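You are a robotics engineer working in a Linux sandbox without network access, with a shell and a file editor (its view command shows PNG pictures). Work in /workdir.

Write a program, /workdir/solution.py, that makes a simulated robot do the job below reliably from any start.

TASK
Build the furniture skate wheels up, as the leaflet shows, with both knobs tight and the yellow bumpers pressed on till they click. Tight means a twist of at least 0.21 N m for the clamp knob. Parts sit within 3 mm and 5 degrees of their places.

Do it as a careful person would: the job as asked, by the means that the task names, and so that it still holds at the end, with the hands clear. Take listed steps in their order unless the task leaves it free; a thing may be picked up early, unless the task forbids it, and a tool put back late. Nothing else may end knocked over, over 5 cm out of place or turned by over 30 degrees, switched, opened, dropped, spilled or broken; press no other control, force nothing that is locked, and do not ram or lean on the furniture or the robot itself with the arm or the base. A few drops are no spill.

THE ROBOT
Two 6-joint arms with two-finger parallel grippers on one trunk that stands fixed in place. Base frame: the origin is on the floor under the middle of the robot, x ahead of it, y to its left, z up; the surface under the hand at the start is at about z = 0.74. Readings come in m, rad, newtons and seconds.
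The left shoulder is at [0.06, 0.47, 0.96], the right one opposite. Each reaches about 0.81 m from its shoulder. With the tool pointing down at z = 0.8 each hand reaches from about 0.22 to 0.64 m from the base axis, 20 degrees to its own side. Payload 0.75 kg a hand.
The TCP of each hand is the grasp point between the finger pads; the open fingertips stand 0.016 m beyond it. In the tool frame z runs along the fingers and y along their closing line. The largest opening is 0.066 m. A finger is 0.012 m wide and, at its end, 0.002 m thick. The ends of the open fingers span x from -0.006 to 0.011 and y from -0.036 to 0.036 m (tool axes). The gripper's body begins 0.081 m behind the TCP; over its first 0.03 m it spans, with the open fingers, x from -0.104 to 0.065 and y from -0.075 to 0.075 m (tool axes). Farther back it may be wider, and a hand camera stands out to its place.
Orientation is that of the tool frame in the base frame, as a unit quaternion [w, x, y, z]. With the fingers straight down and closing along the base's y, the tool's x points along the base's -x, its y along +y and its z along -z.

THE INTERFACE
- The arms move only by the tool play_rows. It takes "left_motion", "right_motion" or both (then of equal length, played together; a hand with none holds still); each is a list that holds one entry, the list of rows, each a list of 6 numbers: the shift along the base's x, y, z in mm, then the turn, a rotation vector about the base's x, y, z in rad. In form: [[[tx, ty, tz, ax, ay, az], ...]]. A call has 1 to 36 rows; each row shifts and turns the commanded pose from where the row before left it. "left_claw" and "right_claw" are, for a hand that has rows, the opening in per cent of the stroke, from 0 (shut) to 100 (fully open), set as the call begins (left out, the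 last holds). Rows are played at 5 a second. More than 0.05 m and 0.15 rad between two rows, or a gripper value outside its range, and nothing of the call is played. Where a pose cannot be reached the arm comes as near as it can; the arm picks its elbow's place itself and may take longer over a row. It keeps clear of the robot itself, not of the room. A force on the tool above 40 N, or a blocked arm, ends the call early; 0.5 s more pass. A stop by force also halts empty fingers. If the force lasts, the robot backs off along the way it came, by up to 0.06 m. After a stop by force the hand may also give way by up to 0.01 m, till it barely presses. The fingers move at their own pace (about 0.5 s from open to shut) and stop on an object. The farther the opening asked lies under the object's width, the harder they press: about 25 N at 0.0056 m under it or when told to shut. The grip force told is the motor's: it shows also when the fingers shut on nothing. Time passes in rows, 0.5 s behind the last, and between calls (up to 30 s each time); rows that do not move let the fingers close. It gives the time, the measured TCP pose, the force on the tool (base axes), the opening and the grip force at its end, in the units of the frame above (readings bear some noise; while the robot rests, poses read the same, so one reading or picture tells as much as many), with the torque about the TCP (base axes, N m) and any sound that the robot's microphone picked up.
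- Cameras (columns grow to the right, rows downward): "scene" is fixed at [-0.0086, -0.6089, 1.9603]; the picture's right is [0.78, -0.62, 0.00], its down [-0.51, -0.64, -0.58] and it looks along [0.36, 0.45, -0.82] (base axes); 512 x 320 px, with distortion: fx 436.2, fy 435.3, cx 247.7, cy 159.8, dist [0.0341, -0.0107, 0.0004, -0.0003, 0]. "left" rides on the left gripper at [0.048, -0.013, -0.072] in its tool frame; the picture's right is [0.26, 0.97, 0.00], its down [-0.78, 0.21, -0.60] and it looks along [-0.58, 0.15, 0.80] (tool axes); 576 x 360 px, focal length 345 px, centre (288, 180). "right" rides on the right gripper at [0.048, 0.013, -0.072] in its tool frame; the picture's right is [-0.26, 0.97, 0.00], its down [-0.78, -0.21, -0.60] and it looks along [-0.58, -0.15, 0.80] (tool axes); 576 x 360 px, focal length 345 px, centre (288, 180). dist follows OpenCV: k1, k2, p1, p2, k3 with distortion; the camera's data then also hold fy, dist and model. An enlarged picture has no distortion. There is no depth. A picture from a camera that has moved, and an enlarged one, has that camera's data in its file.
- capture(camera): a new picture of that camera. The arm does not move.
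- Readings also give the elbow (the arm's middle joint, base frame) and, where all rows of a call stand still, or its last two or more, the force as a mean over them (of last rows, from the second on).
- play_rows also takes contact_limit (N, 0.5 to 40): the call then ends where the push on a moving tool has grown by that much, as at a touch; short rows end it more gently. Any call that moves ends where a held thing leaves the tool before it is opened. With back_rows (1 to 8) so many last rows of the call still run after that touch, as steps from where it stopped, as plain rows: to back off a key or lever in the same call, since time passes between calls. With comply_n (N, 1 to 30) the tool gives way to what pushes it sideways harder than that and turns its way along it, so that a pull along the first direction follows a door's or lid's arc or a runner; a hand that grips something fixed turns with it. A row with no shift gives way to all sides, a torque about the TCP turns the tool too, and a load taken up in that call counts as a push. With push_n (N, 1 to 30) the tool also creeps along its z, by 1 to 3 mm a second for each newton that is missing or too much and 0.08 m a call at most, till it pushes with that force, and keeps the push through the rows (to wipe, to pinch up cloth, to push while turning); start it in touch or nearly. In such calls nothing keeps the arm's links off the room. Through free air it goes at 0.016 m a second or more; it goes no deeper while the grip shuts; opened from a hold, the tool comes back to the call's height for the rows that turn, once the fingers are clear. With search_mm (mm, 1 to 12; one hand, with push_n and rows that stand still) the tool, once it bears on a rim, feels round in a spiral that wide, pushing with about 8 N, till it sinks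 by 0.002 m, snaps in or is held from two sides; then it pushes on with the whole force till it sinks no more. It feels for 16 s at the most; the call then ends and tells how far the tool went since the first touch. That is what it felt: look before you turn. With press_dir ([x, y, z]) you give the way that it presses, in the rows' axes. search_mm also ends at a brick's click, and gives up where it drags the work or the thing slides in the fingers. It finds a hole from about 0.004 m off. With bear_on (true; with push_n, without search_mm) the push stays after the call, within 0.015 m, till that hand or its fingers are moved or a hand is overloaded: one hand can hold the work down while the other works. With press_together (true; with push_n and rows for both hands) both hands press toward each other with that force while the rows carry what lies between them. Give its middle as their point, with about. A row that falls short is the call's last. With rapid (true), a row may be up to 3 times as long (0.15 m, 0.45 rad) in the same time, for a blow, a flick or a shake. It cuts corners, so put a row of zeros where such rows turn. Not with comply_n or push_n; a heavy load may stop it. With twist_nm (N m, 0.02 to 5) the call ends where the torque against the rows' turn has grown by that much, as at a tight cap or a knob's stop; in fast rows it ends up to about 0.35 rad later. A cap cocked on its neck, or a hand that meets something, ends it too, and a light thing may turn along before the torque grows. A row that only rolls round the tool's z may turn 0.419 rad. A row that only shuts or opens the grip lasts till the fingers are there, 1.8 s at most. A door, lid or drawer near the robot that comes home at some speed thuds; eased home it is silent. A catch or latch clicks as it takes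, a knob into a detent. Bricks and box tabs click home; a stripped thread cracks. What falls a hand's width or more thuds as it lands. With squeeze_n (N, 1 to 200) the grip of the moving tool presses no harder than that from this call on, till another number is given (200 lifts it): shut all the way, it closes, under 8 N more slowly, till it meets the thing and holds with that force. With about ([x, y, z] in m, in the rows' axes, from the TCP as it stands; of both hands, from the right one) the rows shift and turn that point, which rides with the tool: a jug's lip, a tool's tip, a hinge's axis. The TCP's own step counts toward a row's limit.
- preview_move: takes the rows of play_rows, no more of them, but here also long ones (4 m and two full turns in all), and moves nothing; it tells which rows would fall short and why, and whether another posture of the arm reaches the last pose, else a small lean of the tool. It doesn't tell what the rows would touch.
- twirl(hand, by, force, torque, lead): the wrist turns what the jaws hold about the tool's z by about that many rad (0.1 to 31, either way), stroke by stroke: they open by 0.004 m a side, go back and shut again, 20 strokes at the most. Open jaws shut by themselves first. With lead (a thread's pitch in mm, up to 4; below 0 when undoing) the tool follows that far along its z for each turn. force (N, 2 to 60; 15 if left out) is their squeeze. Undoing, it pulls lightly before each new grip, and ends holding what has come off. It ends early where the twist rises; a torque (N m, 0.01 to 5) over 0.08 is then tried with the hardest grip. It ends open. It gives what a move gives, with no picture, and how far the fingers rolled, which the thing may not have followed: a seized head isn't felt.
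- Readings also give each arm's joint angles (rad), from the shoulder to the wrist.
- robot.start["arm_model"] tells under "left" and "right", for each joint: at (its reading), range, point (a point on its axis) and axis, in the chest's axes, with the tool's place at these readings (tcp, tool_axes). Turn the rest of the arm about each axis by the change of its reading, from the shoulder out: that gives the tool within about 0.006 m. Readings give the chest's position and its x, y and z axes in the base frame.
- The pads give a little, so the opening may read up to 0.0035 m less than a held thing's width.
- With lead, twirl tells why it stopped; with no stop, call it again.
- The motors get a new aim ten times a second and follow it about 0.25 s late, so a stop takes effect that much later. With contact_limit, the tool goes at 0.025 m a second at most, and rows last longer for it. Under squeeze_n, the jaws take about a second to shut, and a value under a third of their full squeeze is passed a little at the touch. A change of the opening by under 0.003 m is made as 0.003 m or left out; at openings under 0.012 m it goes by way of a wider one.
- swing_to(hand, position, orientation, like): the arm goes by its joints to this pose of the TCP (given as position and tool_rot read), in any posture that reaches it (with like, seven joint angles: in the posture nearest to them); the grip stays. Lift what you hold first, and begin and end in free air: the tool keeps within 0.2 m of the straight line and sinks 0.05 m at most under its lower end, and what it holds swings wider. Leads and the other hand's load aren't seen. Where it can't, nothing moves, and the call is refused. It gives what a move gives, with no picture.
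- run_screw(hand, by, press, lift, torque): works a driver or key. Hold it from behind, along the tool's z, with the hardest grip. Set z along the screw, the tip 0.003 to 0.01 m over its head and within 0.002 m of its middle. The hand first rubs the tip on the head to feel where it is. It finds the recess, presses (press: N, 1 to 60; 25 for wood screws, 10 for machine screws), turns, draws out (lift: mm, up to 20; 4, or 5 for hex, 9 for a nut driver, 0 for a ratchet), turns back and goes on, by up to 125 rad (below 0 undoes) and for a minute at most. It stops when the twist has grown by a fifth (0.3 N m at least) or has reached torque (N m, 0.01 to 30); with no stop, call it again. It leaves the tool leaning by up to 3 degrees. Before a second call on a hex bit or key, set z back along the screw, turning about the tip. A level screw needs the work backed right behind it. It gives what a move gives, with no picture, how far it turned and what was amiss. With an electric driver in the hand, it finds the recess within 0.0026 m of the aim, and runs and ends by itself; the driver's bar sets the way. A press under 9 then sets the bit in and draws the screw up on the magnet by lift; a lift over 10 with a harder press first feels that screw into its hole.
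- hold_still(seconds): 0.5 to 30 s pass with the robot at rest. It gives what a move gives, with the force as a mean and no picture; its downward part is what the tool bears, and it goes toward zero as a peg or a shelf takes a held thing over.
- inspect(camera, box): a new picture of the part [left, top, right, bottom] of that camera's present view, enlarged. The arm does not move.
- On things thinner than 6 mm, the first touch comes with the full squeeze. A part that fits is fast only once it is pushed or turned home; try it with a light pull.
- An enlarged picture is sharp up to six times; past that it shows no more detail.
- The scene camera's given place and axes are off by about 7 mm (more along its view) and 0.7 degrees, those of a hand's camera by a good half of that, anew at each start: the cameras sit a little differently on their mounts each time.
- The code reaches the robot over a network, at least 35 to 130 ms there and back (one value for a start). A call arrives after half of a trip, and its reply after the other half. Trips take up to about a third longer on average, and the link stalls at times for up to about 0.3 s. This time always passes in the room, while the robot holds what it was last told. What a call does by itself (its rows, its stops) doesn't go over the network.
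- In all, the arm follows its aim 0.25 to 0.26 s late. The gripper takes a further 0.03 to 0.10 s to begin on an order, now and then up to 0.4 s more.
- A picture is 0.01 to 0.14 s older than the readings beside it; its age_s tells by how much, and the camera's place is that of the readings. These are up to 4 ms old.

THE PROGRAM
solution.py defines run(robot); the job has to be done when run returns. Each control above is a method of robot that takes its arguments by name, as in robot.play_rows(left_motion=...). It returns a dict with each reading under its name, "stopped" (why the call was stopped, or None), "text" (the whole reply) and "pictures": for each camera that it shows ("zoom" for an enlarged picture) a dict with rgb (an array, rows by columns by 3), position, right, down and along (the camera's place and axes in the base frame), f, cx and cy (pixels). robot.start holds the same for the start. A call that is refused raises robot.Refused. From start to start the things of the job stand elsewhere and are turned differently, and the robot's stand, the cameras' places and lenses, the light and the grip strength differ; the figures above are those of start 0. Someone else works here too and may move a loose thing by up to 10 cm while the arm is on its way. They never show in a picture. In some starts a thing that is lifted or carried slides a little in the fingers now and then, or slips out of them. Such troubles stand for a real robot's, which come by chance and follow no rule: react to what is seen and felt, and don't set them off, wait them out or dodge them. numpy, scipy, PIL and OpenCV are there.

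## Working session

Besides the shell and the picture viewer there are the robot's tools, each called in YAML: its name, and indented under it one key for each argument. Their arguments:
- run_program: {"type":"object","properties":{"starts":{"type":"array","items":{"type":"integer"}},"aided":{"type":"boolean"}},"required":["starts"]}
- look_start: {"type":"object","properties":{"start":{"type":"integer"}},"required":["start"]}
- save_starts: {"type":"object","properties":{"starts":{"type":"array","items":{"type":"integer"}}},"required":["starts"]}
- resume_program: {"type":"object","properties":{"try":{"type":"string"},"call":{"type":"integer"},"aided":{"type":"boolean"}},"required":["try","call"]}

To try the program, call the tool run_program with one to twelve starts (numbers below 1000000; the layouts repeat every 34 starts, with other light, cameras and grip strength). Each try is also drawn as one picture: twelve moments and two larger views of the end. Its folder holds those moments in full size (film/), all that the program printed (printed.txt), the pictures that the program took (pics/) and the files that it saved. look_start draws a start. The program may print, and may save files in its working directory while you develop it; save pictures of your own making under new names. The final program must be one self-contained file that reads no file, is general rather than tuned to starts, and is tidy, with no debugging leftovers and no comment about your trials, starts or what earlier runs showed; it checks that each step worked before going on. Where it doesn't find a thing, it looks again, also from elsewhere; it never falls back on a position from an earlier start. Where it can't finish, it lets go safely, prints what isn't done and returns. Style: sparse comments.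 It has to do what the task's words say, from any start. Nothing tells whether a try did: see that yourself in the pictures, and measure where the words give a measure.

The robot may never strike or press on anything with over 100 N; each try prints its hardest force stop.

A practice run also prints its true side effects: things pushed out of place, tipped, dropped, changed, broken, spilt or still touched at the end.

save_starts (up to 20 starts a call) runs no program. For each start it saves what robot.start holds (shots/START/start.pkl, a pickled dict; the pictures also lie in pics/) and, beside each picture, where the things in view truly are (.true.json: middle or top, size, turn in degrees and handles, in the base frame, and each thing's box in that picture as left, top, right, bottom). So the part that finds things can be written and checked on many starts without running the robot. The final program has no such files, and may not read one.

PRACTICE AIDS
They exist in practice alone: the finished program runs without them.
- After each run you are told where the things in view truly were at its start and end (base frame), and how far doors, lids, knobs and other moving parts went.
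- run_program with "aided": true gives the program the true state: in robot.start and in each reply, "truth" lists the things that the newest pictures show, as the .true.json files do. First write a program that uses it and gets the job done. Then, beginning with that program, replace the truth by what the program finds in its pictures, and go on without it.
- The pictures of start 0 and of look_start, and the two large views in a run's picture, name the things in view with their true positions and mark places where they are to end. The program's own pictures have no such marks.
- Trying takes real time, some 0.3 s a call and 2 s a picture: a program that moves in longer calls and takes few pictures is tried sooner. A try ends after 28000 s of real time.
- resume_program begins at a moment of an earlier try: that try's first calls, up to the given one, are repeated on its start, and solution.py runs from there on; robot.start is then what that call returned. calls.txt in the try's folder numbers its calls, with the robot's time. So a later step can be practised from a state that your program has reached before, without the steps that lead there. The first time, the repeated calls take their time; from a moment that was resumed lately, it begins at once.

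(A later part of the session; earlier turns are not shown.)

```bash
cd /workdir; sed -n 330,620p src/f_job.py; cat sumry.py; cat trace.py
```

```text
        """The tool's pose, near the given one, that brings the held part to goal."""
        return goal @ inv(arm.held.kind.like(tool @ arm.held.grip, goal)) @ tool

    def miss(self, arm, goal):
        return arm.held.kind.miss(arm.tool() @ arm.held.grip, goal)

    def align(self, arm, goal, height):
        """Brings the held part square over its goal."""
        kind, hover = arm.held.kind, raised(goal, height)
        for n in range(4):
            target = self.aimed(arm, arm.tool(), goal)
            if (arm.spare(arm.joints(target)) < -0.06
                    or room(target[None], gripper(arm.width), self.obstacles()) < -3.5 * MM):
                raise Setback("it has shifted too far in the fingers")
            arm.descend(raised(target, height))
            seen = self.in_hand(arm)
            miss = self.miss(arm, hover)
            note("hover", miss)
            square = norm(miss[3:]) < ((1.3 if kind.period == np.pi else 2.5) + 0.4 * n) * DEG
            if seen and square and norm(miss[:2]) < 4 * MM and miss[2] < 6 * MM:
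                return
        raise Setback("it could not be brought over its place")

    def lower(self, arm, goal, guide):
        """Lets the held part down in steps, steered until it meets its pins; returns the height that is left."""
        miss, waits = self.miss(arm, goal)[:3], 0
        asked = -miss[2]
        while asked > -2.5 * MM and -miss[2] - asked < 5 * MM and -miss[2] > 0.3 * MM:
            height = -miss[2]
            free = height > guide + 1.2 * MM
            step = min((7 if not -6 * MM < height - guide < 14 * MM else 4) * MM, asked + 2.6 * MM)
            if guide and free and height < guide + 6 * MM and norm(miss[:2]) > 1.1 * MM and waits < 3:
                step, waits = 0.6 * MM, waits + 1
            arm.steer(apply(arm.tool(), arm.held.grip[:3, 3]), np.r_[0.8 * free * miss[:2], -step], height - step < guide + MM)
            miss, asked = self.miss(arm, goal)[:3], asked - step
            if -miss[2] > guide + 3 * MM:
                asked = max(asked, -miss[2] - 3 * MM)
            note("step", miss, asked)
        return -miss[2]

    def insert(self, arm, seat):
        kind = arm.held.kind
        goal, guide = raised(seat, kind.rest), kind.guide - kind.rest
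        for n in range(5):
            self.align(arm, goal, guide + 12 * MM)
            left = self.lower(arm, goal, guide)
            if left < (min(3 * MM, guide / 2) if n < 2 else guide - 2.5 * MM):
                return
            arm.line(raised(arm.tool(), guide - left + 25 * MM), 10 * MM, touching=True)
            self.in_hand(arm)
        raise Setback("it does not go onto its pins")

    def release(self, arm):
        """Lets go, backs off and looks where the part has come to rest."""
        part, arm.held = arm.held, None
        part.T = arm.tool() @ part.grip
        arm.grip(arm.width + 12 * MM)
        arm.line(arm.tool() @ BACK_OFF, 12 * MM, touching=True)
        self.confirm(arm, part)

    def set_down(self, arm, tool, goal):
        arm.travel(self.aimed(arm, tool, raised(goal, 40 * MM)))
        self.in_hand(arm)
        arm.descend(self.aimed(arm, arm.tool(), raised(goal, 10 * MM)))
        self.lower(arm, goal, 0)
        self.release(arm)

    def transfer(self, arm, part, goal, first, last, seat):
        kind = part.kind
        self.pick(arm, part, first)
        if kind is CASTORS and abs(part.T[2, 0]) < 0.5:
            part.grip = inv(goal @ last) @ hanging(goal @ last @ part.grip)
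        if goal is not seat:
            part.moves += 1
            return self.set_down(arm, goal @ last, goal)
        arm.travel(self.aimed(arm, goal @ last, raised(goal, kind.guide + 40 * MM)))
        self.in_hand(arm)
        self.insert(arm, seat)
        if kind is BUMPERS:
            self.press(arm, part)
        self.release(arm)

    def press(self, arm, bumper):
        """Pushes straight down, ever harder, until the bumper snaps home."""
        here = np.array([arm.q] * 2)
        for force in range(14, 35, 4):
            stopped = arm.follow(here, True, (force - 2, force), may_stop=True)
            note("press", force, arm.sounds)
            bumper.home = "snap" in arm.sounds or "click" in arm.sounds
            if stopped or bumper.home:
                break
        if not stopped:
            arm.follow(np.array([arm.q] * 2), True, (force / 2, 0))

    def press_on_top(self, bumper, seat):
        """Presses a bumper that sits on its peg with the shut fingertips."""
        puts = [self.options(arm, bumper, seat) for arm in self.arms]
        arm, put = min(zip(self.arms, puts), key=lambda pair: pair[1].least())
        R = put.poses.reshape(-1, 4, 4)[put.cost.argmin(), :3, :3]
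        target = pose(apply(seat, UP * 23 * MM) - R @ (3 * MM, 0, 16 * MM), R)
        self.use(arm)
        arm.travel(raised(target, 40 * MM), **arm.claw(0))
        self.look(arm)
        arm.descend(raised(target, 8 * MM))
        arm.ease(raised(target, -2 * MM))
        arm.sounds = ""
        self.press(arm, bumper)
        arm.line(arm.tool() @ BACK_OFF, touching=True)
        arm.grip(0.05)
        bumper.presses += 1
        self.confirm(arm, bumper)
        bumper.home |= bumper.presses > 1 and bumper.T[2, 3] < MM

    def gauge(self, arm, knob, seat):
        """Looks how high a knob stands on its stud."""
        view = self.look(arm)
        cov = spread(np.array([0.7, 0.7, 2.5]) * MM, np.array([1.5, 1.5, 12]) * DEG) + view.doubt_at(knob.middle)
        guess = pose(np.r_[seat[:2, 3], knob.T[2, 3]])
        fit = max((fit_part(view, KNOBS, guess @ pose(R=rot(2, a * DEG)), cov, 4 * MM) for a in (0, 20, 40)),
                  key=lambda f: f.score)
        note("refit", KNOBS, view, fit)
        if fit.score > 0.5:
            knob.T = pose(np.r_[seat[:2, 3], fit.T[2, 3]], rot(2, yaw_of(fit.T)))
        return knob.T[2, 3] - seat[2, 3]

    def turn(self, arm, poses, gently):
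        """One stroke, from grip to letting go. Returns the highest twist, or None if the fingers met no knob."""
        if gap(arm.tool(), poses[0])[2] > 6 * MM:
            arm.line(raised(poses[0], 12 * MM))
        arm.ease(poses[0], 2 * MM)
        twists = []
        if 22 * MM < arm.grip(0, 200 if gently else 12) < 35 * MM:
            if gently:
                for T in np.vstack([between(A, B, 3)[1:] for A, B in zip(poses, poses[1:])]):
                    stopped = arm.follow(arm.posture(T[None])[1:], True, may_stop=True)
                    note("twist", arm, T)
                    twists.append(arm.torque)
                    if stopped or np.mean(twists[-2:]) > TIGHT:
                        break
            else:
                stopped = arm.trace(arm.posture(poses[1:]), 20 * MM, touching=True, push=2, may_stop=True, twist_nm=0.15)
                note("stroke", arm, poses[-1])
                twists.append(min(max(arm.torque, stopped * SNUG), TIGHT))
        arm.grip(46 * MM)
        return np.mean(twists[-2:]) if twists else None

    def screw(self, knob, seat):
        """Runs a knob down its stud, stroke by stroke, and tightens it in small steps."""
        arm, stroke = max(((arm, self.sweep(arm, knob, seat)) for arm in self.arms), key=lambda pair: len(pair[1]))
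        if len(stroke) < 3:
            raise Setback("there is no room to turn it")
        self.use(arm)
        arm.travel(raised(seat, 40 * MM) @ stroke[0], **arm.claw(46 * MM))
        height = self.gauge(arm, knob, seat)
        arm.descend(raised(seat, height + 5 * MM) @ stroke[0])
        sweep, turned, twists = (len(stroke) - 1) * 10, 0, [0, 0]
        note("sweep", arm.side, sweep, np.arccos(-stroke[0][2, 2]) / DEG)
        while turned < 3600:
            poses = raised(seat, np.clip(height - turned % 720 / 360 * PITCH, 0, 8 * MM)) @ stroke
            twists.append(self.turn(arm, poses, twists[-1] >= SNUG))
            if twists[-1] is None:
                break
            knob.home = twists[-1] > TIGHT or min(twists[-3:]) > 0.33
            if knob.home:
                break
            back = poses[:norm(gap(arm.tool()[None], poses)[:, 3:]).argmin() + 1][::-1]
            arm.trace(arm.posture(back), 30 * MM, touching=True)
            turned += sweep
            if turned % 720 < sweep:
                height = self.gauge(arm, knob, seat)
        arm.line(raised(arm.tool(), 35 * MM), 12 * MM, touching=True)
        if not knob.home:
            self.confirm(arm, knob)
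            raise Setback("it does not come tight")
        if self.gauge(arm, knob, seat) > 3.5 * MM:
            knob.home = False
            raise Setback("it is tight, but not down on its bar")

    def put_back(self, arm):
        """Sets the held part down on a free spot, or else where it was."""
        part = arm.held
        turns = pose(R=rot(2, np.arange(12) * 30 * DEG))
        spots = np.vstack([spot @ turns for spot in self.spots(arm, part) if lean_of(spot) < 0.1])
        tools = spots @ inv(part.grip)
        q = arm.joints(tools)
        fine = np.minimum(arm.spare(q), arm.spare(arm.joints(tools @ BACK_OFF))) > 0.08
        for k in sorted(np.flatnonzero(fine), key=lambda k: abs(q[k] - arm.q).sum())[:40]:
            if room(tools[k, None], gripper(arm.width + 12 * MM), self.obstacles()) > 0:
                return self.set_down(arm, tools[k], spots[k])
        self.set_down(arm, part.origin, part.origin @ part.grip)

    def recover(self):
        """After a setback: frees the hand, and notes what it has dropped."""
        arm = self.active
        arm.rest(1.0)
        part = arm.held
        if part and arm.width < 12 * MM:
            self.lose(part, arm.tool()[:3, 3])
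            arm.held = None
        elif part:
            part.setbacks += 1
            part.T = arm.tool() @ part.grip
            if any(part.sits(seat) for seat in self.vacant(part.kind)):
                self.release(arm)
            else:
                self.put_back(arm)
        elif arm.width < 40 * MM:
            arm.grip(arm.width + 12 * MM)

    def advance(self, kind, seat):
        """Takes the next step toward filling a seat."""
        part = next((p for p in self.loose(kind) if p.sits(seat)), None)
        if self.lost is not None or not self.loose(kind):
            near, self.lost = seat[:3, 3] * (0, 3, 0) if self.lost is None else self.lost, None
            self.search(kind, near)
        elif not part:
            arm, part, goal, first, last = self.plan(kind, seat)
            if kind is BUMPERS and lean_of(part.T) > 1 and not part.checked:
                self.check_ends(arm, part)
            else:
                arm.sounds, part.home = "", False
                self.transfer(arm, part, goal, first, last, seat)
        elif kind is KNOBS and not part.home:
            self.screw(part, seat)
        elif kind is BUMPERS and not part.home:
            self.press_on_top(part, seat)
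        else:
            part.seat = seat
            part.T = kind.like(seat, part.T)
            self.bench = self.bench + [s.moved(part.T) for s in kind.solids]

    def vacant(self, kind):
        return [seat for seat in kind.seats if not any(p.seat is seat for p in self.parts)]

    def fit_all(self, kind):
        seats = sorted(kind.seats, key=lambda T: (-T[1, 3] * self.active.sign, -T[0, 3]))
        for _ in range(10 + 6 * len(seats)):
            try:
                self.advance(kind, seats[0])
            except (Setback, self.robot.Refused) as why:
                print("%s: %s" % (kind.name, why))
                self.free_hand(kind)
                if isinstance(why, NoWay):
                    seats = seats[1:] + seats[:1]
            seats = [seat for seat in seats if any(seat is T for T in self.vacant(kind))]
            if not seats:
                return
        raise Setback("a %s could not be fitted" % kind.name)

    def free_hand(self, kind):
        for _ in range(3):
            try:
                return self.recover()
            except (Setback, self.robot.Refused) as why:
                print("%s: %s" % (kind.name, why))
        raise Setback("the hand could not be freed")

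    def clear_away(self):
        """Opens a hand that still holds something, and parks the arm."""
        arm = self.active
        if arm and arm.held:
            arm.send([raised(arm.command, -20 * MM * k) for k in range(1, 12)], True, contact_limit=10)
            arm.grip(0.066)
            arm.held = None
        if arm:
            self.park(arm)


def run(robot):
    job = Job(robot)
    try:
        job.begin()
        for kind in KINDS:
            job.fit_all(kind)
    except (Setback, robot.Refused) as why:
        print("Stopped: %s." % why)
    try:
        job.clear_away()
    except (Setback, robot.Refused) as why:
        print("The arm is not parked: %s." % why)
    undone = ["%d x %s" % (len(job.vacant(kind)), kind.name) for kind in KINDS if job.vacant(kind)]
    print("Not fitted: %s." % ", ".join(undone) if undone else "The skate is built.")
"""sumry.py 016 : one line per transfer"""
import sys,glob,re
for f in sorted(glob.glob('runs/%s*/trace.txt'%sys.argv[1])):
    print('==',f.split('/')[1]); o=''
    for l in open(f):
        w=l.split()
        if not w: continue
        if 'PLAN' in l:
            m=re.findall(r'lean (\d+)',l); at=re.search(r'\[(.*?)\]',l).group(1).split()
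            o+='\n'+('%s %s%s%s %s %s/%s%s'%(w[0],w[3][:2],'+-'[at[0][0]=='-'],'+-'[at[1][0]=='-'],'L' if ' left ' in l else 'R',m[0],m[1],' STAGE' if 'STAGE' in l else ''))
        elif 'part off' in l: o+=' H'
        elif ' held ' in l and ' sc ' in l: o+=' '+w[w.index('sc')+1][1:]
        elif ' sweep ' in l: o+=' sweep%s/%.0f'%(w[4],float(w[5]))
        elif ' stroke ' in l: o+='s'
        elif ' twist ' in l: o=re.sub(r' t-?\d\.\d\d$','',o)+' t'+w[-1]
        elif ' press ' in l: o=re.sub(r' p\d+$','',o)+' p'+w[3]+('!' if 'snap' in l else '')
        elif ' refit clamp' in l: o+=' z%.0f'%float(re.search(r'at \[(.*?)\]',l).group(1).split()[2])
        elif w[1:2]==['!'] and 'snap' not in l and 'torque grew' not in l: o+=' {%s %s}'%(w[0],re.sub(r'stopped in row|\(.*? hand\):|, approached as far as the arm can',' ',l[len(w[0])+3:])[:60].strip())
        elif l[0].isalpha() or l[0]=='<': o+=' <'+l.strip()[-45:]+'>'
    lines=o.split('\n'); brief=len(sys.argv)<3
    ok=lambda l:not re.search(r'[<{]|STAGE',l) and l.count('H')==1 and not l.split()[1].startswith('cl') and (not l.split()[1].startswith('bu') or '!' in l)
    print('\n'.join(re.sub(r's{3,}',lambda m:'s%d'%len(m.group()),l)[:330] for l in lines if l and not(brief and len(l.split())>1 and ok(l))))

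# ---- dev tracing
import pickle, traceback, time as _time
np.set_printoptions(precision=1, suppress=True, linewidth=200)
MAXPICS=150
_S=np.array([1000,1000,1000,1/DEG,1/DEG,1/DEG]); HOOK=[]; _R=[None]
def _f(v): return '['+' '.join('%.1f'%x for x in v)+']'
_out=[]; _print=print; LIVE=[False]
def print(*a,**k):
    if LIVE[0]: _print(*a)
    _out.append(' '.join(map(str,a)))
def note(what,*a):
    try: _note(what,*a)
    except Exception as e: print('note failed',what,repr(e))
    for h in HOOK: h(what,*a)
def _note(what,*a):
    t='%3d %5.1f '%(len(_R[0].log)-1,_R[0].time)
    if what=='look':
        arm,view,fit=a; print(t+'look',arm.side,'share %.2f n %.0f'%(fit.share,fit.count),'x',_f(fit.x*_S),'sd',_f(np.sqrt(np.diag(fit.cov))*_S))
    elif what in('found','refit','held'):
        kind,view,fit=a
        if what!='found' or fit.score>0.45: print(t+'  '+what,kind.name,'sc %.2f n %.0f shown %.2f'%(fit.score,fit.count,fit.shown),'at',_f(fit.T[:3,3]*1000),'yaw %.0f lean %.1f'%(yaw_of(fit.T)/DEG,lean_of(fit.T)/DEG),'x',_f(fit.x*_S))
    elif what=='plan':
        kind,seat,(cost,arm,part,goal,first,last)=a
        d=lambda T:'lean %.0f q %s'%(np.arccos(-T[2,2])/DEG,(arm.joints(T)/DEG).round().astype(int))
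        print(t+'PLAN',kind.name,_f(seat[:3,3]*1000),arm.side,'cost %.1f'%cost,'from',_f(part.T[:3,3]*1000),'STAGE '+_f(goal[:3,3]*1000) if goal is not seat else '',d(part.T@first),'->',d(goal@last))
    elif len(a)==2 and isinstance(a[0],Arm):
        arm,T=a; rep=[l[2] for l in _R[0].log if 'time' in l[2]][-1]; print(t+'  '+what,'miss',_f(gap(arm.tool(),T)*_S),'F',rep[arm.side+'_force'],'M',rep[arm.side+'_wrist_torque'],'w %.1f'%(arm.width*1000),'tq %.2f'%arm.torque)
    elif what=='step': print(t+'  step',_f(a[0]*1000),'asked %.1f'%(a[1]*1000))
    elif what=='hover': print(t+'  part off',_f(a[0]*_S))
    else: print(t+'  '+what,*a)
class Recorder:
    def __init__(s,robot): s._r=robot; s.start=robot.start; s.Refused=robot.Refused; s.log=[('start',{},s._strip(robot.start))]; s.time=robot.start.get('time',0); _R[0]=s
    def _strip(s,r): return dict(r,pictures={k:{a:b for a,b in p.items() if a!='rgb'} for k,p in r.get('pictures',{}).items()})
    def __getattr__(s,name):
        def call(**k):
            if sum(l[0]=='capture' for l in s.log)>MAXPICS: raise RuntimeError('dev cap')
            r=getattr(s._r,name)(**k); s.log.append((name,k,s._strip(r))); s.time=r.get('time',s.time)
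            odd=[l for l in r['text'].split('\n') if l and not l.startswith(('left_','right_','time','chest','left joints','right joints','taken','stops so far','stopped in')) and 'times; it' not in l]
            if odd or r['stopped']: print('%3d !'%(len(s.log)-1),(r['stopped'] or '')[:70],odd)
            return r
        return call
_run=run
def run(robot):
    rec=Recorder(robot); LIVE[0]=hasattr(type(robot),'replay')
    try: (globals().get('experiment') or _run)(rec)
    except Exception: print(traceback.format_exc())
    finally:
        if not LIVE[0]:
            pickle.dump(rec.log,open('log.pkl','wb')); open('trace.txt','w').write('\n'.join(_out)+'\n')
            for l in [l for l in _out if l[:1].isalpha()][-6:]: _print(l[-200:])
        _print('calls %d pics %d time %.0f cpu %.0f'%(len(rec.log),sum(l[0]=='capture' for l in rec.log),rec.time,_time.process_time()))
```

```bash
cd /workdir; python3 sumry.py 016 | head -90
```

```text
== 016_start0
43 ca-- R 21/10 .59 .61 H .61 H
72 ca++ L 30/36 .85 .86 H .88 H .89 .90 H
108 ca-+ L 15/15 {114 4   the held thing left the tool; the comman []} <l; the commanded pose is now the measured one>
162 ke+- R 20/20 .94 .96 H .95 H
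191 cl+- R 20/20 z-21 .92 .86 H .89 .84 H z23 z23 sweep120/10s6 z21s6 z18ss {307 4   the force on the tool passed its limit  []}s t0.07ss z16s t0.34 {379 1   the force on the tool passed its limit  []} t-0.24s t0.52 z14
399 cl++ L 20/20 z-20 .88 .87 H z24 z22 sweep120/20s6 z20s6 z17s6 z15s t0.54 z14
628 bu+- R 25/25 .98 .97 H p18 {649 2   the force on the tool passed its limit  []} p14!
664 bu-- R 15/15 .00 .99 H p14! <The skate is built.>
== 016_start11
89 ca-+ L 48/45 {96 12   the held thing left the tool; the comma []} <l; the commanded pose is now the measured one> <castor: no way was found to bring it there> <castor: no way was found to bring it there> <castor: no way was found to bring it there> <castor: no way was found to bring it there> <castor: no way was found to brin
== 016_start13
63 ca++ L 40/40 .84 .85 H .85 H
109 ke++ L 29/45 STAGE .83
174 cl+- R 20/20 z-21 .98 .95 H z24 z23 sweep120/5s6 z20s5 {266 4   the force on the tool passed its limit  []}s z18 t0.10s4 {341 5   the force on the tool passed its limit  []}s z16 t0.03s t0.30 {398 1   the force on the tool passed its limit  []} t-0.19s t0.48 z14
421 cl++ L 21/20 z-21 .93 .85 H z23 z23 sweep120/20s6 z20s6 z18s6 z15 t0.50 z15
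553 bu++ L 30/30 .92 .98 H .98 H p26 {580 2   the force on the tool passed its limit a []} p14!
595 bu-+ L 15/15 .98 .99 H p26 {633 2   the force on the tool passed its limit a []} p26 {646 2   the force on the tool passed its limit a []} p30
649 bu+- R 25/25 .97 .97 H p26 {689 2   the force on the tool passed its limit  []} p22 {701 2   the force on the tool passed its limit  []} p26
704 bu-- R 15/15 .96 .99 H .97 H p14! <The skate is built.>
== 016_start3
19 ca+- R 40/44 <castor: it lies otherwise than it seemed>
22 ca+- R 40/44 <castor: it is no longer where it was>
69 ca++ L 30/36 .79 .85 H .87 H
160 cl+- R 31/30 z-22 .92 .92 H z24 z23 sweep50/25s15 z20s14 z18s15 z16ss t0.52 z16
450 cl++ L 30/30 z-21 .96 .96 H z24 z24 sweep60/15s12 z20s12 z18s12 z16s t0.52 z16
705 bu++ L 40/40 .97 .97 H .00 H p30 {731 2   the force on the tool passed its limit a []} p26!
802 bu-- R 15/15 .92 .93 H p34 <The skate is built.>
== 016_start4
108 ke++ L 35/35 .77 <er bar: it has shifted too far in the fingers> .86
173 cl+- R 15/15 z-23 .76 .81 H .83 .81 H z23 z22 sweep180/0s4 z20s4 z18s4 z15s t0.49 z15
285 cl++ L 30/30 z-20 .88 .81 H .83 H .83 .91 H z23 z22 sweep60/25s12 z20s12 z17s12 z15s t0.51 z14
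534 bu-+ L 15/15 <bumper: the fingers did not close on it>
543 bu-+ L 15/15 <bumper: it is no longer where it was>
600 bu-- R 39/50
602 bu-- R 40/50 .95 .93 H p14! <The skate is built.>
== 016_start9
150 cl+- R 20/20 z-21 .90 .88 H z23 z22 sweep120/10s6 z20s6 z18s6 z15s t0.56 z15
295 cl++ L 25/25 z-21 .85 .89 H z23 z22 sweep120/20s6 z20s6 z17s6 z15s t0.48 z15
436 bu++ L 30/30 .97 .98 H p30 {462 2   the force on the tool passed its limit a []} p14!
528 bu-- R 10/10 .94 .92 H p14! <The skate is built.>
```

```bash
cd /workdir; sed -n '/^ *89 .*PLAN/,$p' runs/016_start11/trace.txt | cut -c1-220 | head -40; ls runs/016_start11 runs/016_start11/pics | head -60
```

```text
 89 137.9 PLAN castor [-64.0 85.0 0.0] left cost 2.2 from [137.6 270.0 -21.1]  lean 48 q [-17  57  64  39  17 166] -> lean 45 q [-48  43  86  65  39  86]
 91 140.8 look left share 0.97 n 101 x [0.3 2.1 1.7 -0.2 -0.5 -0.0] sd [0.7 0.9 1.0 0.4 0.4 0.2]
 91 140.8   refit castor sc 0.99 n 165 shown 1.00 at [138.1 269.7 -21.5] yaw 156 lean 0.5 x [0.3 -0.5 -0.5 0.4 -0.2 0.3]
 93 143.8   eased miss [0.3 -1.0 0.7 0.0 -0.5 -0.1] F [-10.3, 3.5, 6.7] M [0.11, 0.16, 0.18] w 65.7 tq 0.11
 94 145.3   width 0.0486
 96 ! stopped in row 12 (left hand): the held thing left the tool; the comma []
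castor: stopped in row 12 (left hand): the held thing left the tool; the commanded pose is now the measured one
 99 153.4 look left share 0.83 n 467 x [-0.3 -0.6 0.2 0.3 0.2 0.1] sd [0.5 0.4 0.3 0.1 0.1 0.0]
 99 153.4   found castor sc 0.60 n 65 shown 1.00 at [-61.0 62.8 29.4] yaw 177 lean 97.1 x [-0.8 6.7 0.3 -0.1 -0.1 17.1]
 99 153.4   found clamp knob sc 0.79 n 24 shown 1.00 at [68.3 78.5 28.4] yaw 179 lean 110.5 x [1.5 -4.0 0.6 4.6 -18.1 -18.8]
 99 153.4   found clamp knob sc 0.56 n 20 shown 1.00 at [53.9 -70.4 0.0] yaw 11 lean 0.1 x [-0.6 -1.6 0.0 -0.1 -0.1 -3.6]
101 155.6 look left share 0.85 n 527 x [0.3 -0.3 0.5 0.3 0.1 0.0] sd [0.4 0.3 0.2 0.1 0.1 0.0]
101 155.6   found castor sc 0.77 n 49 shown 1.00 at [-57.8 123.6 43.9] yaw 12 lean 100.6 x [1.9 0.9 7.8 3.7 -10.6 -0.8]
101 155.6   found clamp knob sc 0.60 n 27 shown 1.00 at [55.7 -64.3 -0.0] yaw 18 lean 0.5 x [0.8 2.9 -0.0 -0.4 0.2 3.4]
castor: no way was found to bring it there
castor: no way was found to bring it there
castor: no way was found to bring it there
castor: no way was found to bring it there
castor: no way was found to bring it there
castor: no way was found to bring it there
castor: no way was found to bring it there
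castor: no way was found to bring it there
castor: no way was found to bring it there
castor: no way was found to bring it there
castor: no way was found to bring it there
castor: no way was found to bring it there
castor: no way was found to bring it there
castor: no way was found to bring it there
castor: no way was found to bring it there
castor: no way was found to bring it there
castor: no way was found to bring it there
castor: no way was found to bring it there
castor: no way was found to bring it there
castor: no way was found to bring it there
castor: no way was found to bring it there
castor: no way was found to bring it there
castor: no way was found to bring it there
castor: no way was found to bring it there
castor: no way was found to bring it there
castor: no way was found to bring it there
runs/016_start11:
calls.txt
film
film.png
log.pkl
pics
printed.txt
solution.py
trace.txt

runs/016_start11/pics:
000_left.json
000_left.png
000_right.json
000_right.png
000_scene.json
000_scene.png
005_left.json
005_left.png
008_left.json
008_left.png
010_left.json
010_left.png
015_right.json
015_right.png
017_right.json
017_right.png
020_right.json
020_right.png
022_right.json
022_right.png
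025_right.json
025_right.png
027_right.json
027_right.png
030_right.json
030_right.png
032_right.json
032_right.png
035_right.json
035_right.png
043_right.json
043_right.png
047_right.json
047_right.png
058_right.json
058_right.png
062_right.json
062_right.png
071_right.json
071_right.png
074_right.json
074_right.png
084_right.json
084_right.png
088_left.json
088_left.png
096_left.json
096_left.png
100_left.json
```

```bash
cd /workdir; python3 cl.py 016_start11 86 104 | cut -c1-260; cat show.py | head -30; cat cl.py
```

```text
86 play 1.0s 2 [0.0, 0.01, -5.17, 0.0, 0.0, 0.0] {} [648 118 806] F [-18.0, 12.9, 7.5] M [0.07, 0.17, -0.01] w 0.0486 
87 play 1.0s 1 [0.0, 0.0, 0.0, 0.0, 0.0, 0.0] {'eze_n': 200, '_claw': 91.82} [648 118 802] F [-7.1, 3.7, 3.3] M [0.17, 0.25, 0.04] w 0.0606 
88 play 2.0s 7 [-11.65, 14.47, 73.84, -0.02, -0.02, 0.0] {} [634 129 858] F [18.5, -12.4, -3.6] M [-0.01, -0.12, -0.07] w 0.0606 
89 capt 0.0s 1  {}
90 play 2.9s 9 [53.47, 167.7, -41.29, 0.57, -0.36, -0.4] {'_claw': 100.0} [689 296 839] F [1.2, -1.0, 4.6] M [0.08, 0.23, 0.2] w 0.0657 
91 capt 0.0s 1  {}
92 play 2.0s 5 [36.45, 7.41, -40.75, 0.02, -0.01, 0.01] {} [722 303 794] F [-13.4, 5.4, 4.4] M [-0.09, -0.17, -0.2] w 0.0657 
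93 play 1.0s 2 [0.39, 1.22, -6.0, -0.0, -0.0, 0.0] {} [722 305 786] F [-10.3, 3.5, 6.7] M [0.11, 0.16, 0.18] w 0.0657 
94 play 1.5s 1 [0.0, 0.0, 0.0, 0.0, 0.0, 0.0] {'eze_n': 200, '_claw': 0.0} [723 305 786] F [-13.4, 5.0, 3.7] M [-0.09, -0.16, -0.2] w 0.0486 
95 play 1.4s 4 [-0.13, 1.11, 35.73, 0.0, -0.0, -0.0] {} [721 306 801] F [14.9, -5.8, -10.1] M [-0.07, -0.23, -0.17] w 0.0486 
96 play 3.5s 12 [-201.06, -185.4, 31.9, -0.32, 0.04, 0.43] {} [526 121 862] F [1.8, -0.3, 0.6] M [-0.03, 0.07, 0.08] w 0.0 stopped in row 12 (left hand): the held thing left
97 hold 1.6s 1  {'conds': 1.0}
98 play 1.6s 5 [4.29, -1.25, 127.53, -0.01, 0.18, -0.25] {'_claw': 100.0} [530 117 974] F [1.0, -1.0, -6.3] M [-0.12, -0.25, -0.1] w 0.066 
99 capt 0.0s 1  {}
100 play 2.2s 2 [20.29, 6.97, -25.49, 0.02, 0.03, 0.03] {'_claw': 100.0} [550 126 965] F [-11.1, 9.9, -1.6] M [-0.1, -0.25, -0.07] w 0.066 
101 capt 0.0s 1  {}
102 hold 3.0s 1  {'conds': 1.0}
103 hold 1.8s 1  {'conds': 1.0}
104 hold 2.0s 1  {'conds': 1.0}
import replay,cv2,sys,numpy as np
log=replay.load(sys.argv[1]); ids=[int(a) for a in sys.argv[2:]]; ims=[]
for i in ids:
    while not log[i][2]['pictures']: i+=1
    im=cv2.imread(list(log[i][2]['pictures'].values())[0]['file']); cv2.putText(im,str(i),(5,20),0,0.7,(0,255,0),2); ims.append(im)
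n=3 if len(ims)>4 else 2
ims+=[ims[0]*0]*(-len(ims)%n)
cv2.imwrite('v/m.png',np.vstack([np.hstack(ims[i:i+n]) for i in range(0,len(ims),n)]))
"""cl.py run a b: calls with duration, rows, options, true-ish pose change"""
import replay,sys,numpy as np
log=replay.load(sys.argv[1]); t=0
for i,(n,k,r) in enumerate(log):
    dt=r.get('time',t)-t; t=r.get('time',t)
    if int(sys.argv[2])<=i<=int(sys.argv[3]):
        h='left' if 'left_motion' in k else 'right'; rows=np.array(k.get(h+'_motion',[[[0]*6]])[0])
        print(i,n[:4],'%.1fs'%dt,len(rows),rows.sum(0).round(2).tolist() if n=='play_rows' else '',{a[-5:]:round(b,2) for a,b in k.items() if isinstance(b,(int,float))},*([np.round(np.array(r[h+'_position'])*1000).astype(int),'F',r[h+'_force'],'M',r[h+'_wrist_torque'],'w',r[h+'_gripper_width'],(r['stopped'] or '')[:50]] if n=='play_rows' else []))
```

```bash
cd /workdir; python3 show.py 016_start11 91 99 101 89
```

```text
(no output)
```

View /workdir/v/m.png

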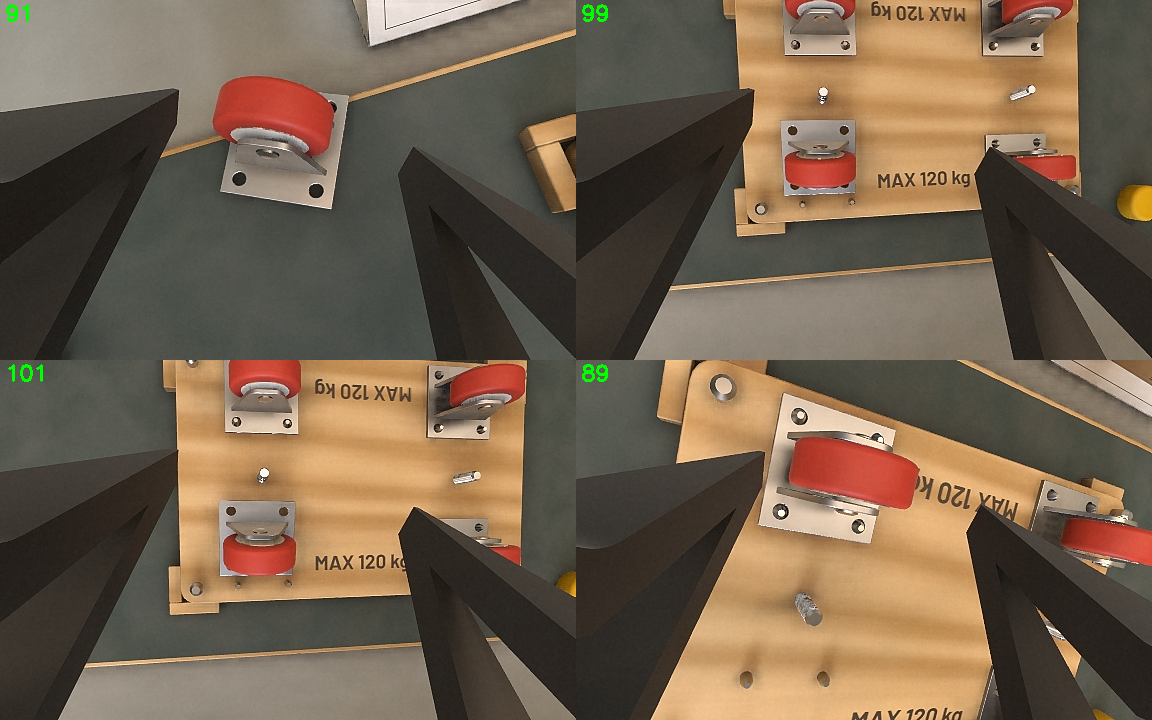

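```bash
cd /workdir; sed -n '/^595 .*PLAN/,$p' runs/016_start13/trace.txt | grep -v ' step ' | cut -c1-200 | head -70
```

```text
595 944.5 PLAN bumper [-87.0 137.0 0.0] left cost 0.3 from [-194.5 247.3 -35.0]  lean 15 q [-33  25 125 -36  25 -97] -> lean 15 q [ -35   41   81  -22   53 -103]
597 948.0 look left share 1.00 n 51 x [0.3 -0.0 0.0 0.0 -0.1 -0.2] sd [0.7 1.6 1.4 0.5 0.5 0.1]
597 948.0   refit bumper sc 1.00 n 63 shown 1.00 at [-194.3 248.5 -34.0] yaw 1 lean 0.2 x [0.2 1.1 1.0 0.3 -0.1 0.6]
597 948.0   face 0.9894901897139893 0.9943182
600 952.1   eased miss [0.8 -0.7 0.3 0.1 0.6 -0.1] F [0.3, 0.4, 2.3] M [0.0, 0.25, -0.02] w 53.4 tq 0.02
601 953.1   width 0.0316
604 956.9 look left share 0.81 n 126 x [0.2 0.3 0.5 -0.1 0.1 0.1] sd [0.3 0.2 0.3 0.2 0.2 0.2]
604 956.9   held bumper sc 0.98 n 67 shown 0.91 at [-88.6 135.3 42.9] yaw -14 lean 0.8 x [-0.2 -0.8 0.8 0.3 -0.9 0.9]
607 960.3 look left share 0.74 n 67 x [0.1 -0.0 1.0 0.0 -0.1 -0.3] sd [0.3 0.3 0.4 0.4 0.3 0.2]
607 960.3   held bumper sc 0.99 n 68 shown 0.90 at [-86.3 139.2 25.8] yaw -13 lean 0.3 x [0.0 0.0 -0.0 -0.2 -0.1 1.0]
607 960.3   part off [-0.7 -2.2 -1.3 0.3 0.1 -0.0]
614 967.4   press 14 
615 968.4   press 18 
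616 969.4   press 22 
617 970.4   press 26 
618 971.4   press 30 
619 972.4   press 34 
620 !  ['heard: snap']
623 976.3 look left share 0.95 n 114 x [0.4 0.1 1.5 0.3 0.0 -0.4] sd [0.5 0.5 0.5 0.3 0.3 0.2]
623 976.3   refit bumper sc 0.97 n 63 shown 1.00 at [-86.4 138.5 -1.6] yaw -16 lean 6.6 x [-1.2 -4.6 1.9 -0.7 -0.9 2.3]
625 978.1 look left share 0.88 n 194 x [-0.2 0.6 0.9 0.1 -0.3 -0.1] sd [0.3 0.3 0.4 0.2 0.2 0.1]
628 982.5   eased miss [-0.7 0.6 -0.3 0.4 0.6 -0.0] F [1.1, 0.0, 4.0] M [0.07, 0.24, -0.05] w 0.0 tq -0.01
629 983.5   press 14 
630 984.5   press 18 
631 985.4   press 22 
632 986.4   press 26 
633 ! stopped in row 2 (left hand): the force on the tool passed its limit a []
633 987.9   press 30 
636 990.6 look left share 0.76 n 254 x [0.6 0.7 0.6 0.2 0.3 -0.1] sd [0.3 0.2 0.2 0.2 0.1 0.1]
636 990.6   refit bumper sc 0.91 n 58 shown 1.00 at [-87.6 137.3 0.0] yaw -16 lean 0.2 x [-0.3 -0.6 0.0 -0.1 -0.1 0.4]
638 992.3 look left share 0.92 n 183 x [-0.2 0.7 0.8 0.1 -0.1 -0.1] sd [0.3 0.2 0.4 0.2 0.2 0.1]
641 996.7   eased miss [1.2 -0.1 0.5 0.4 -0.1 -0.1] F [0.2, 0.4, 5.4] M [0.15, 0.12, -0.09] w 0.0 tq -0.06
642 997.7   press 14 
643 998.6   press 18 
644 999.6   press 22 
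645 1000.6   press 26 
646 ! stopped in row 2 (left hand): the force on the tool passed its limit a []
646 1001.8   press 30 
649 1004.6 look left share 0.76 n 262 x [0.5 0.8 0.1 0.1 0.2 -0.1] sd [0.3 0.2 0.2 0.2 0.1 0.1]
649 1004.6   refit bumper sc 0.87 n 53 shown 1.00 at [-87.6 137.5 0.2] yaw -16 lean 0.5 x [0.1 0.1 0.2 0.6 0.1 -0.0]
649 1004.6 PLAN bumper [87.0 -137.0 0.0] right cost 0.8 from [-132.8 -235.0 -21.1]  lean 25 q [ 22  25 122  49  27  81] -> lean 25 q [ 25  57  52  18  52 134]
652 1013.4 look right share 0.95 n 54 x [-0.6 0.0 0.1 -0.0 0.1 -0.1] sd [0.7 1.6 1.4 0.6 0.5 0.1]
652 1013.4   refit bumper sc 1.00 n 64 shown 1.00 at [-132.7 -235.8 -20.9] yaw 4 lean 0.2 x [0.1 -0.9 0.2 0.2 0.1 2.8]
652 1013.4   found bumper sc 1.00 n 58 shown 1.00 at [-186.7 -315.7 -35.5] yaw -0 lean 0.3 x [0.0 -0.0 -0.5 -0.0 -0.3 -0.0]
652 1013.4   face 0.9969182149940728 0.99730456
654 1016.3   eased miss [-0.5 -0.2 -0.3 0.2 0.6 0.2] F [1.7, -0.1, 2.9] M [0.12, 0.23, 0.05] w 53.0 tq -0.01
655 1017.8   width 0.0316
658 1022.0 look right share 0.63 n 169 x [-2.3 -0.3 1.0 0.0 -1.1 -0.2] sd [0.2 0.2 0.2 0.2 0.1 0.1]
658 1022.0   held bumper sc 0.97 n 57 shown 0.90 at [88.9 -138.3 35.1] yaw -15 lean 2.1 x [1.0 -0.8 -0.9 -0.5 0.1 -0.4]
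661 1025.7 look right share 0.67 n 156 x [-2.4 -0.1 0.9 -0.1 -0.8 -0.3] sd [0.2 0.2 0.2 0.2 0.1 0.1]
661 1025.7   held bumper sc 0.97 n 57 shown 0.90 at [88.8 -135.7 30.5] yaw -15 lean 1.0 x [0.0 -0.0 0.1 -0.7 -0.4 -0.2]
661 1025.7   part off [-1.8 -1.3 -6.0 0.4 0.9 -0.0]
670 1034.8   press 14 
671 1035.8   press 18 
672 1036.8   press 22 
673 1037.8   press 26 
674 1038.8   press 30 
675 1039.8   press 34 
679 1043.8 look right share 0.62 n 251 x [-1.9 -0.7 1.0 0.3 -0.7 -0.2] sd [0.2 0.2 0.2 0.2 0.1 0.1]
679 1043.8   refit bumper sc 1.00 n 64 shown 1.00 at [86.9 -137.0 0.1] yaw -12 lean 0.1 x [4.0 10.3 0.1 -0.1 0.0 0.9]
681 1045.4 look right share 0.67 n 287 x [-1.6 -0.2 0.9 0.1 -0.7 0.1] sd [0.2 0.2 0.2 0.2 0.1 0.1]
684 1049.8   eased miss [0.4 -0.6 1.9 -0.3 0.2 0.5] F [1.2, 0.3, 4.0] M [-0.03, 0.15, 0.06] w 0.0 tq 0.03
685 1051.0   press 14 
686 1052.0   press 18 
687 1053.1   press 22 
688 1054.1   press 26 
689 ! stopped in row 2 (right hand): the force on the tool passed its limit  []
689 1055.3   press 30 
692 1058.1 look right share 0.69 n 298 x [-1.7 -0.2 0.9 -0.1 -0.5 0.1] sd [0.2 0.3 0.2 0.2 0.1 0.1]
692 1058.1   refit bumper sc 1.00 n 64 shown 1.00 at [87.0 -137.4 0.2] yaw -13 lean 0.2 x [0.1 -0.4 0.1 -0.0 -0.1 -0.3]
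```

```bash
cd /workdir; python3 cl.py 016_start13 612 650 | cut -c1-200 | grep -v capt; cat runs/016_start13/printed.txt | tail -30 | cut -c1-300
```

```text
612 play 0.9s 2 [-0.01, -0.01, -4.0, -0.0, -0.0, -0.0] {} [451 124 806] F [2.3, -0.3, 3.2] M [0.22, 0.18, -0.14] w 0.034 
613 play 1.0s 2 [-0.01, -0.01, -4.0, -0.0, -0.0, -0.0] {} [450 125 803] F [0.6, 0.2, 3.7] M [0.19, 0.15, -0.12] w 0.034 
614 play 1.0s 2 [-5.81, 17.58, -20.46, 0.07, 0.0, -0.04] {} [450 125 800] F [4.8, -6.5, 13.4] M [-0.21, 0.1, 0.07] w 0.034 
615 play 1.0s 2 [-0.32, 3.56, 3.4, 0.01, -0.0, -0.01] {} [450 125 800] F [5.6, -11.2, 7.2] M [-0.42, -0.38, 0.18] w 0.034 
616 play 1.0s 2 [0.23, 3.62, -0.27, 0.01, -0.01, -0.02] {} [449 126 800] F [16.3, -20.0, 4.2] M [-0.16, 0.13, 0.07] w 0.034 
617 play 1.0s 2 [-1.49, 4.83, -5.78, 0.02, 0.0, -0.01] {} [449 126 800] F [14.7, -19.2, 8.5] M [-0.2, 0.06, 0.1] w 0.034 
618 play 1.0s 2 [-3.17, 6.02, -10.59, 0.03, 0.01, -0.01] {} [449 126 799] F [14.8, -20.1, 13.9] M [-0.29, -0.21, 0.16] w 0.034 
619 play 1.0s 2 [-3.26, 6.1, -10.2, 0.03, 0.01, -0.01] {} [450 129 796] F [14.4, -18.7, 19.9] M [-0.2, 0.04, 0.13] w 0.034 
620 play 1.0s 2 [13.1, -35.99, 42.89, -0.1, -0.08, 0.0] {} [450 129 796] F [-4.2, 1.3, -2.6] M [0.09, -0.33, -0.04] w 0.034 
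621 play 0.9s 1 [0.0, 0.0, 0.0, 0.0, 0.0, 0.0] {'eze_n': 200, '_claw': 69.7} [451 132 795] F [0.2, -0.9, 1.1] M [-0.04, -0.21, -0.01] w 0.0459 
622 play 2.0s 7 [1.73, -6.85, 71.6, -0.02, -0.03, -0.01] {} [449 128 854] F [0.6, 0.3, -6.3] M [-0.2, -0.16, 0.06] w 0.0459 
624 play 1.8s 4 [-1.03, 1.51, -14.91, -0.05, 0.11, 0.1] {'_claw': 0.0} [452 124 860] F [2.1, -0.8, 3.9] M [0.15, 0.18, -0.08] w 0.0 
626 play 2.4s 8 [-2.79, 1.72, -33.17, 0.0, -0.01, -0.0] {} [449 127 826] F [2.6, -0.6, 3.6] M [0.13, 0.19, -0.13] w 0.0 
627 play 1.0s 2 [0.05, -1.93, -6.0, -0.0, -0.01, -0.0] {} [450 127 819] F [0.2, 0.0, 3.2] M [0.16, 0.16, -0.17] w 0.0 
628 play 1.0s 2 [0.81, -0.93, -2.86, -0.0, -0.01, 0.0] {} [451 125 816] F [1.1, 0.0, 4.0] M [0.07, 0.24, -0.05] w 0.0 
629 play 1.0s 2 [-4.66, 16.63, -22.48, 0.07, 0.01, -0.04] {} [451 125 815] F [4.9, -6.9, 18.0] M [-0.12, -0.05, 0.04] w 0.0 
630 play 1.0s 2 [-1.01, 6.51, -5.23, 0.02, 0.01, -0.0] {} [450 125 815] F [7.2, -9.8, 20.7] M [-0.07, -0.02, 0.0] w 0.0 
631 play 0.9s 2 [0.31, 3.56, -4.34, 0.02, -0.0, -0.01] {} [450 125 815] F [-0.4, -6.1, 22.2] M [-0.15, -0.15, 0.03] w 0.0 
632 play 1.0s 2 [-4.15, 6.68, -7.83, 0.03, 0.01, -0.02] {} [450 125 815] F [3.8, -10.5, 28.8] M [-0.38, -0.48, 0.09] w 0.0 
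633 play 1.5s 2 [-1.55, 4.9, -5.57, 0.02, 0.0, -0.01] {} [451 126 816] F [1.9, -1.4, 1.4] M [0.14, 0.21, -0.05] w 0.0 stopped in row 2 (left hand): the force on the too
634 play 1.6s 5 [-3.48, -6.33, 66.33, -0.0, -0.03, -0.01] {} [445 122 868] F [1.4, -0.2, -6.2] M [-0.2, -0.17, 0.07] w 0.0 
635 play 1.1s 1 [0.0, 0.0, 0.0, 0.0, 0.0, 0.0] {'eze_n': 200, '_claw': 75.76} [445 122 869] F [0.7, -0.1, -6.3] M [-0.07, -0.28, 0.05] w 0.0496 
637 play 1.7s 3 [0.28, 7.0, -35.34, -0.04, 0.11, 0.08] {'_claw': 0.0} [450 124 853] F [1.4, -0.8, 3.9] M [0.2, 0.14, -0.11] w 0.0 
639 play 2.4s 8 [-0.03, 1.6, -26.83, -0.01, 0.0, 0.0] {} [448 126 824] F [-0.6, -0.2, 3.8] M [0.04, 0.24, -0.04] w 0.0 
640 play 1.0s 2 [2.07, -0.03, -6.0, -0.0, -0.01, 0.0] {} [448 126 817] F [-2.1, 0.4, 3.5] M [0.11, 0.22, -0.06] w 0.0 
641 play 1.0s 2 [2.07, -0.24, -0.46, -0.0, -0.01, 0.0] {} [449 126 816] F [0.2, 0.4, 5.4] M [0.15, 0.12, -0.09] w 0.0 
642 play 1.0s 2 [-7.37, 17.01, -23.3, 0.08, 0.02, -0.04] {} [449 126 815] F [9.6, -10.4, 17.4] M [-0.05, 0.11, 0.0] w 0.0 
643 play 0.9s 2 [0.58, 3.12, -2.86, 0.02, 0.0, -0.01] {} [448 126 815] F [-2.7, -4.7, 17.5] M [-0.32, -0.37, 0.11] w 0.0 
644 play 1.0s 2 [-0.85, 4.5, -5.42, 0.02, 0.0, -0.01] {} [448 126 815] F [-2.6, -3.9, 22.9] M [-0.16, -0.13, 0.05] w 0.0 
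645 play 1.0s 2 [-4.62, 7.13, -8.3, 0.03, 0.01, -0.02] {} [448 126 814] F [4.5, -10.6, 28.4] M [-0.23, -0.3, 0.09] w 0.0 
646 play 1.2s 2 [-2.39, 5.61, -6.29, 0.02, 0.01, -0.01] {} [448 127 816] F [-7.5, 5.4, 0.8] M [-0.11, -0.2, 0.05] w 0.0 stopped in row 2 (left hand): the force on the too
647 play 1.6s 5 [0.13, -6.42, 73.12, -0.02, -0.03, -0.01] {} [447 124 875] F [1.4, -0.8, -5.4] M [-0.19, -0.19, 0.06] w 0.0 
648 play 1.2s 1 [0.0, 0.0, 0.0, 0.0, 0.0, 0.0] {'eze_n': 200, '_claw': 75.76} [447 124 876] F [3.1, -1.6, -5.9] M [-0.15, -0.25, 0.07] w 0.0496 
650 play 3.4s 11 [-82.73, 303.61, 161.85, 0.2, -0.13, 0.43] {} [ 371  420 1055] F [8.0, -1.8, 2.3] M [-0.08, -0.14, 0.03] w 0.0496 
The skate is built.
calls 734 pics 82 time 1108 cpu 34
```

```bash
cd /workdir; python3 cl.py 016_start13 661 679 | cut -c1-200 | grep -v capt; grep -n -i 'snap' runs/016_start13/trace.txt | cut -c1-100; head -5 runs/016_start13/calls.txt | cut -c1-300; sed -n '676,678p' runs/016_start13/calls.txt | cut -c1-300; ls runs/016_start13/film
```

```text
662 play 1.2s 2 [-0.16, -2.93, -6.95, -0.0, 0.01, -0.0] {} [ 616 -163  821] F [-2.7, -1.1, 3.4] M [-0.08, -0.1, 0.01] w 0.0316 
663 play 1.0s 2 [-2.55, 3.99, -3.99, -0.0, 0.0, 0.01] {} [ 613 -159  815] F [-3.5, -1.9, 2.8] M [0.03, 0.19, 0.0] w 0.0316 
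664 play 1.0s 2 [2.82, -3.98, -0.61, 0.0, -0.0, -0.01] {} [ 615 -162  813] F [6.5, 1.7, 3.0] M [-0.08, 0.24, 0.1] w 0.0316 
665 play 1.0s 2 [-1.57, 2.52, -4.0, -0.0, 0.0, 0.0] {} [ 616 -162  813] F [1.9, 0.3, 3.8] M [-0.09, 0.26, 0.08] w 0.0316 
666 play 1.0s 2 [-0.7, 0.47, -0.59, -0.0, 0.0, 0.0] {} [ 614 -162  809] F [-15.7, -7.7, 2.7] M [0.0, -0.28, -0.07] w 0.0316 
667 play 1.0s 2 [-0.0, -0.0, -4.0, -0.0, 0.0, 0.0] {} [ 614 -162  808] F [-14.8, -7.0, 4.7] M [-0.18, 0.16, 0.1] w 0.0316 
668 play 0.9s 2 [-0.0, -0.0, -4.0, -0.0, 0.0, 0.0] {} [ 615 -162  804] F [-3.3, -1.0, 3.0] M [-0.03, 0.26, 0.08] w 0.0316 
669 play 1.0s 2 [-0.0, -0.0, -5.89, -0.0, 0.0, 0.0] {} [ 615 -161  799] F [-4.3, -1.8, 3.9] M [-0.13, 0.22, 0.07] w 0.0337 
670 play 1.0s 2 [-12.83, -14.23, -27.86, -0.08, 0.05, 0.02] {} [ 614 -162  798] F [3.4, 2.8, 13.4] M [0.37, -0.13, -0.09] w 0.034 
671 play 1.0s 2 [-2.2, -6.12, -6.16, -0.02, 0.01, 0.0] {} [ 614 -162  797] F [12.6, 8.3, 14.4] M [0.39, -0.18, -0.11] w 0.034 
672 play 1.0s 2 [-5.2, -4.8, -10.68, -0.02, 0.02, 0.01] {} [ 612 -167  792] F [11.5, 8.3, 17.1] M [0.47, -0.3, -0.2] w 0.0347 
673 play 1.0s 2 [5.64, 0.05, 10.31, -0.01, -0.02, 0.01] {} [ 612 -168  791] F [13.7, 9.5, 12.2] M [0.36, 0.05, -0.13] w 0.034 
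674 play 1.0s 2 [-8.03, -6.26, -9.54, -0.03, 0.02, 0.01] {} [ 611 -168  792] F [26.8, 15.6, 12.8] M [0.64, -0.21, -0.33] w 0.0337 
675 play 1.0s 2 [0.74, -2.24, -3.15, -0.02, 0.0, 0.01] {} [ 610 -171  791] F [9.1, 7.4, 18.2] M [0.54, 0.14, -0.3] w 0.0323 
676 play 1.0s 2 [28.12, 26.26, 68.35, 0.1, -0.13, -0.03] {} [ 611 -170  794] F [-3.9, -1.8, -5.9] M [-0.06, -0.29, -0.01] w 0.0323 
677 play 1.0s 1 [0.0, 0.0, 0.0, 0.0, 0.0, 0.0] {'eze_n': 200, '_claw': 67.12} [ 611 -171  795] F [2.1, 1.3, -4.3] M [-0.12, 0.04, 0.06] w 0.0442 
678 play 2.0s 7 [-11.13, -7.11, 53.45, -0.01, 0.02, -0.01] {} [ 604 -175  848] F [0.6, 0.7, -6.7] M [0.2, -0.24, -0.06] w 0.0442 
448:591 !  ['heard: snap']
449:591 941.0   press 14 snap
475:620 !  ['heard: snap']
565:728 !  ['heard: snap']
566:728 1099.6   press 14 snap
1 2.7 s play_rows
2 4.8 s play_rows
3 4.9 s capture
4 12.0 s play_rows
5 12.1 s capture
676 1040.8 s play_rows
677 1041.8 s play_rows
678 1043.8 s play_rows
00_0s.png
01_43s.png
02_88s.png
03_125s.png
04_180s.png
05_254s.png
06_396s.png
07_548s.png
08_679s.png
09_799s.png
10_983s.png
11_1108s.png
```

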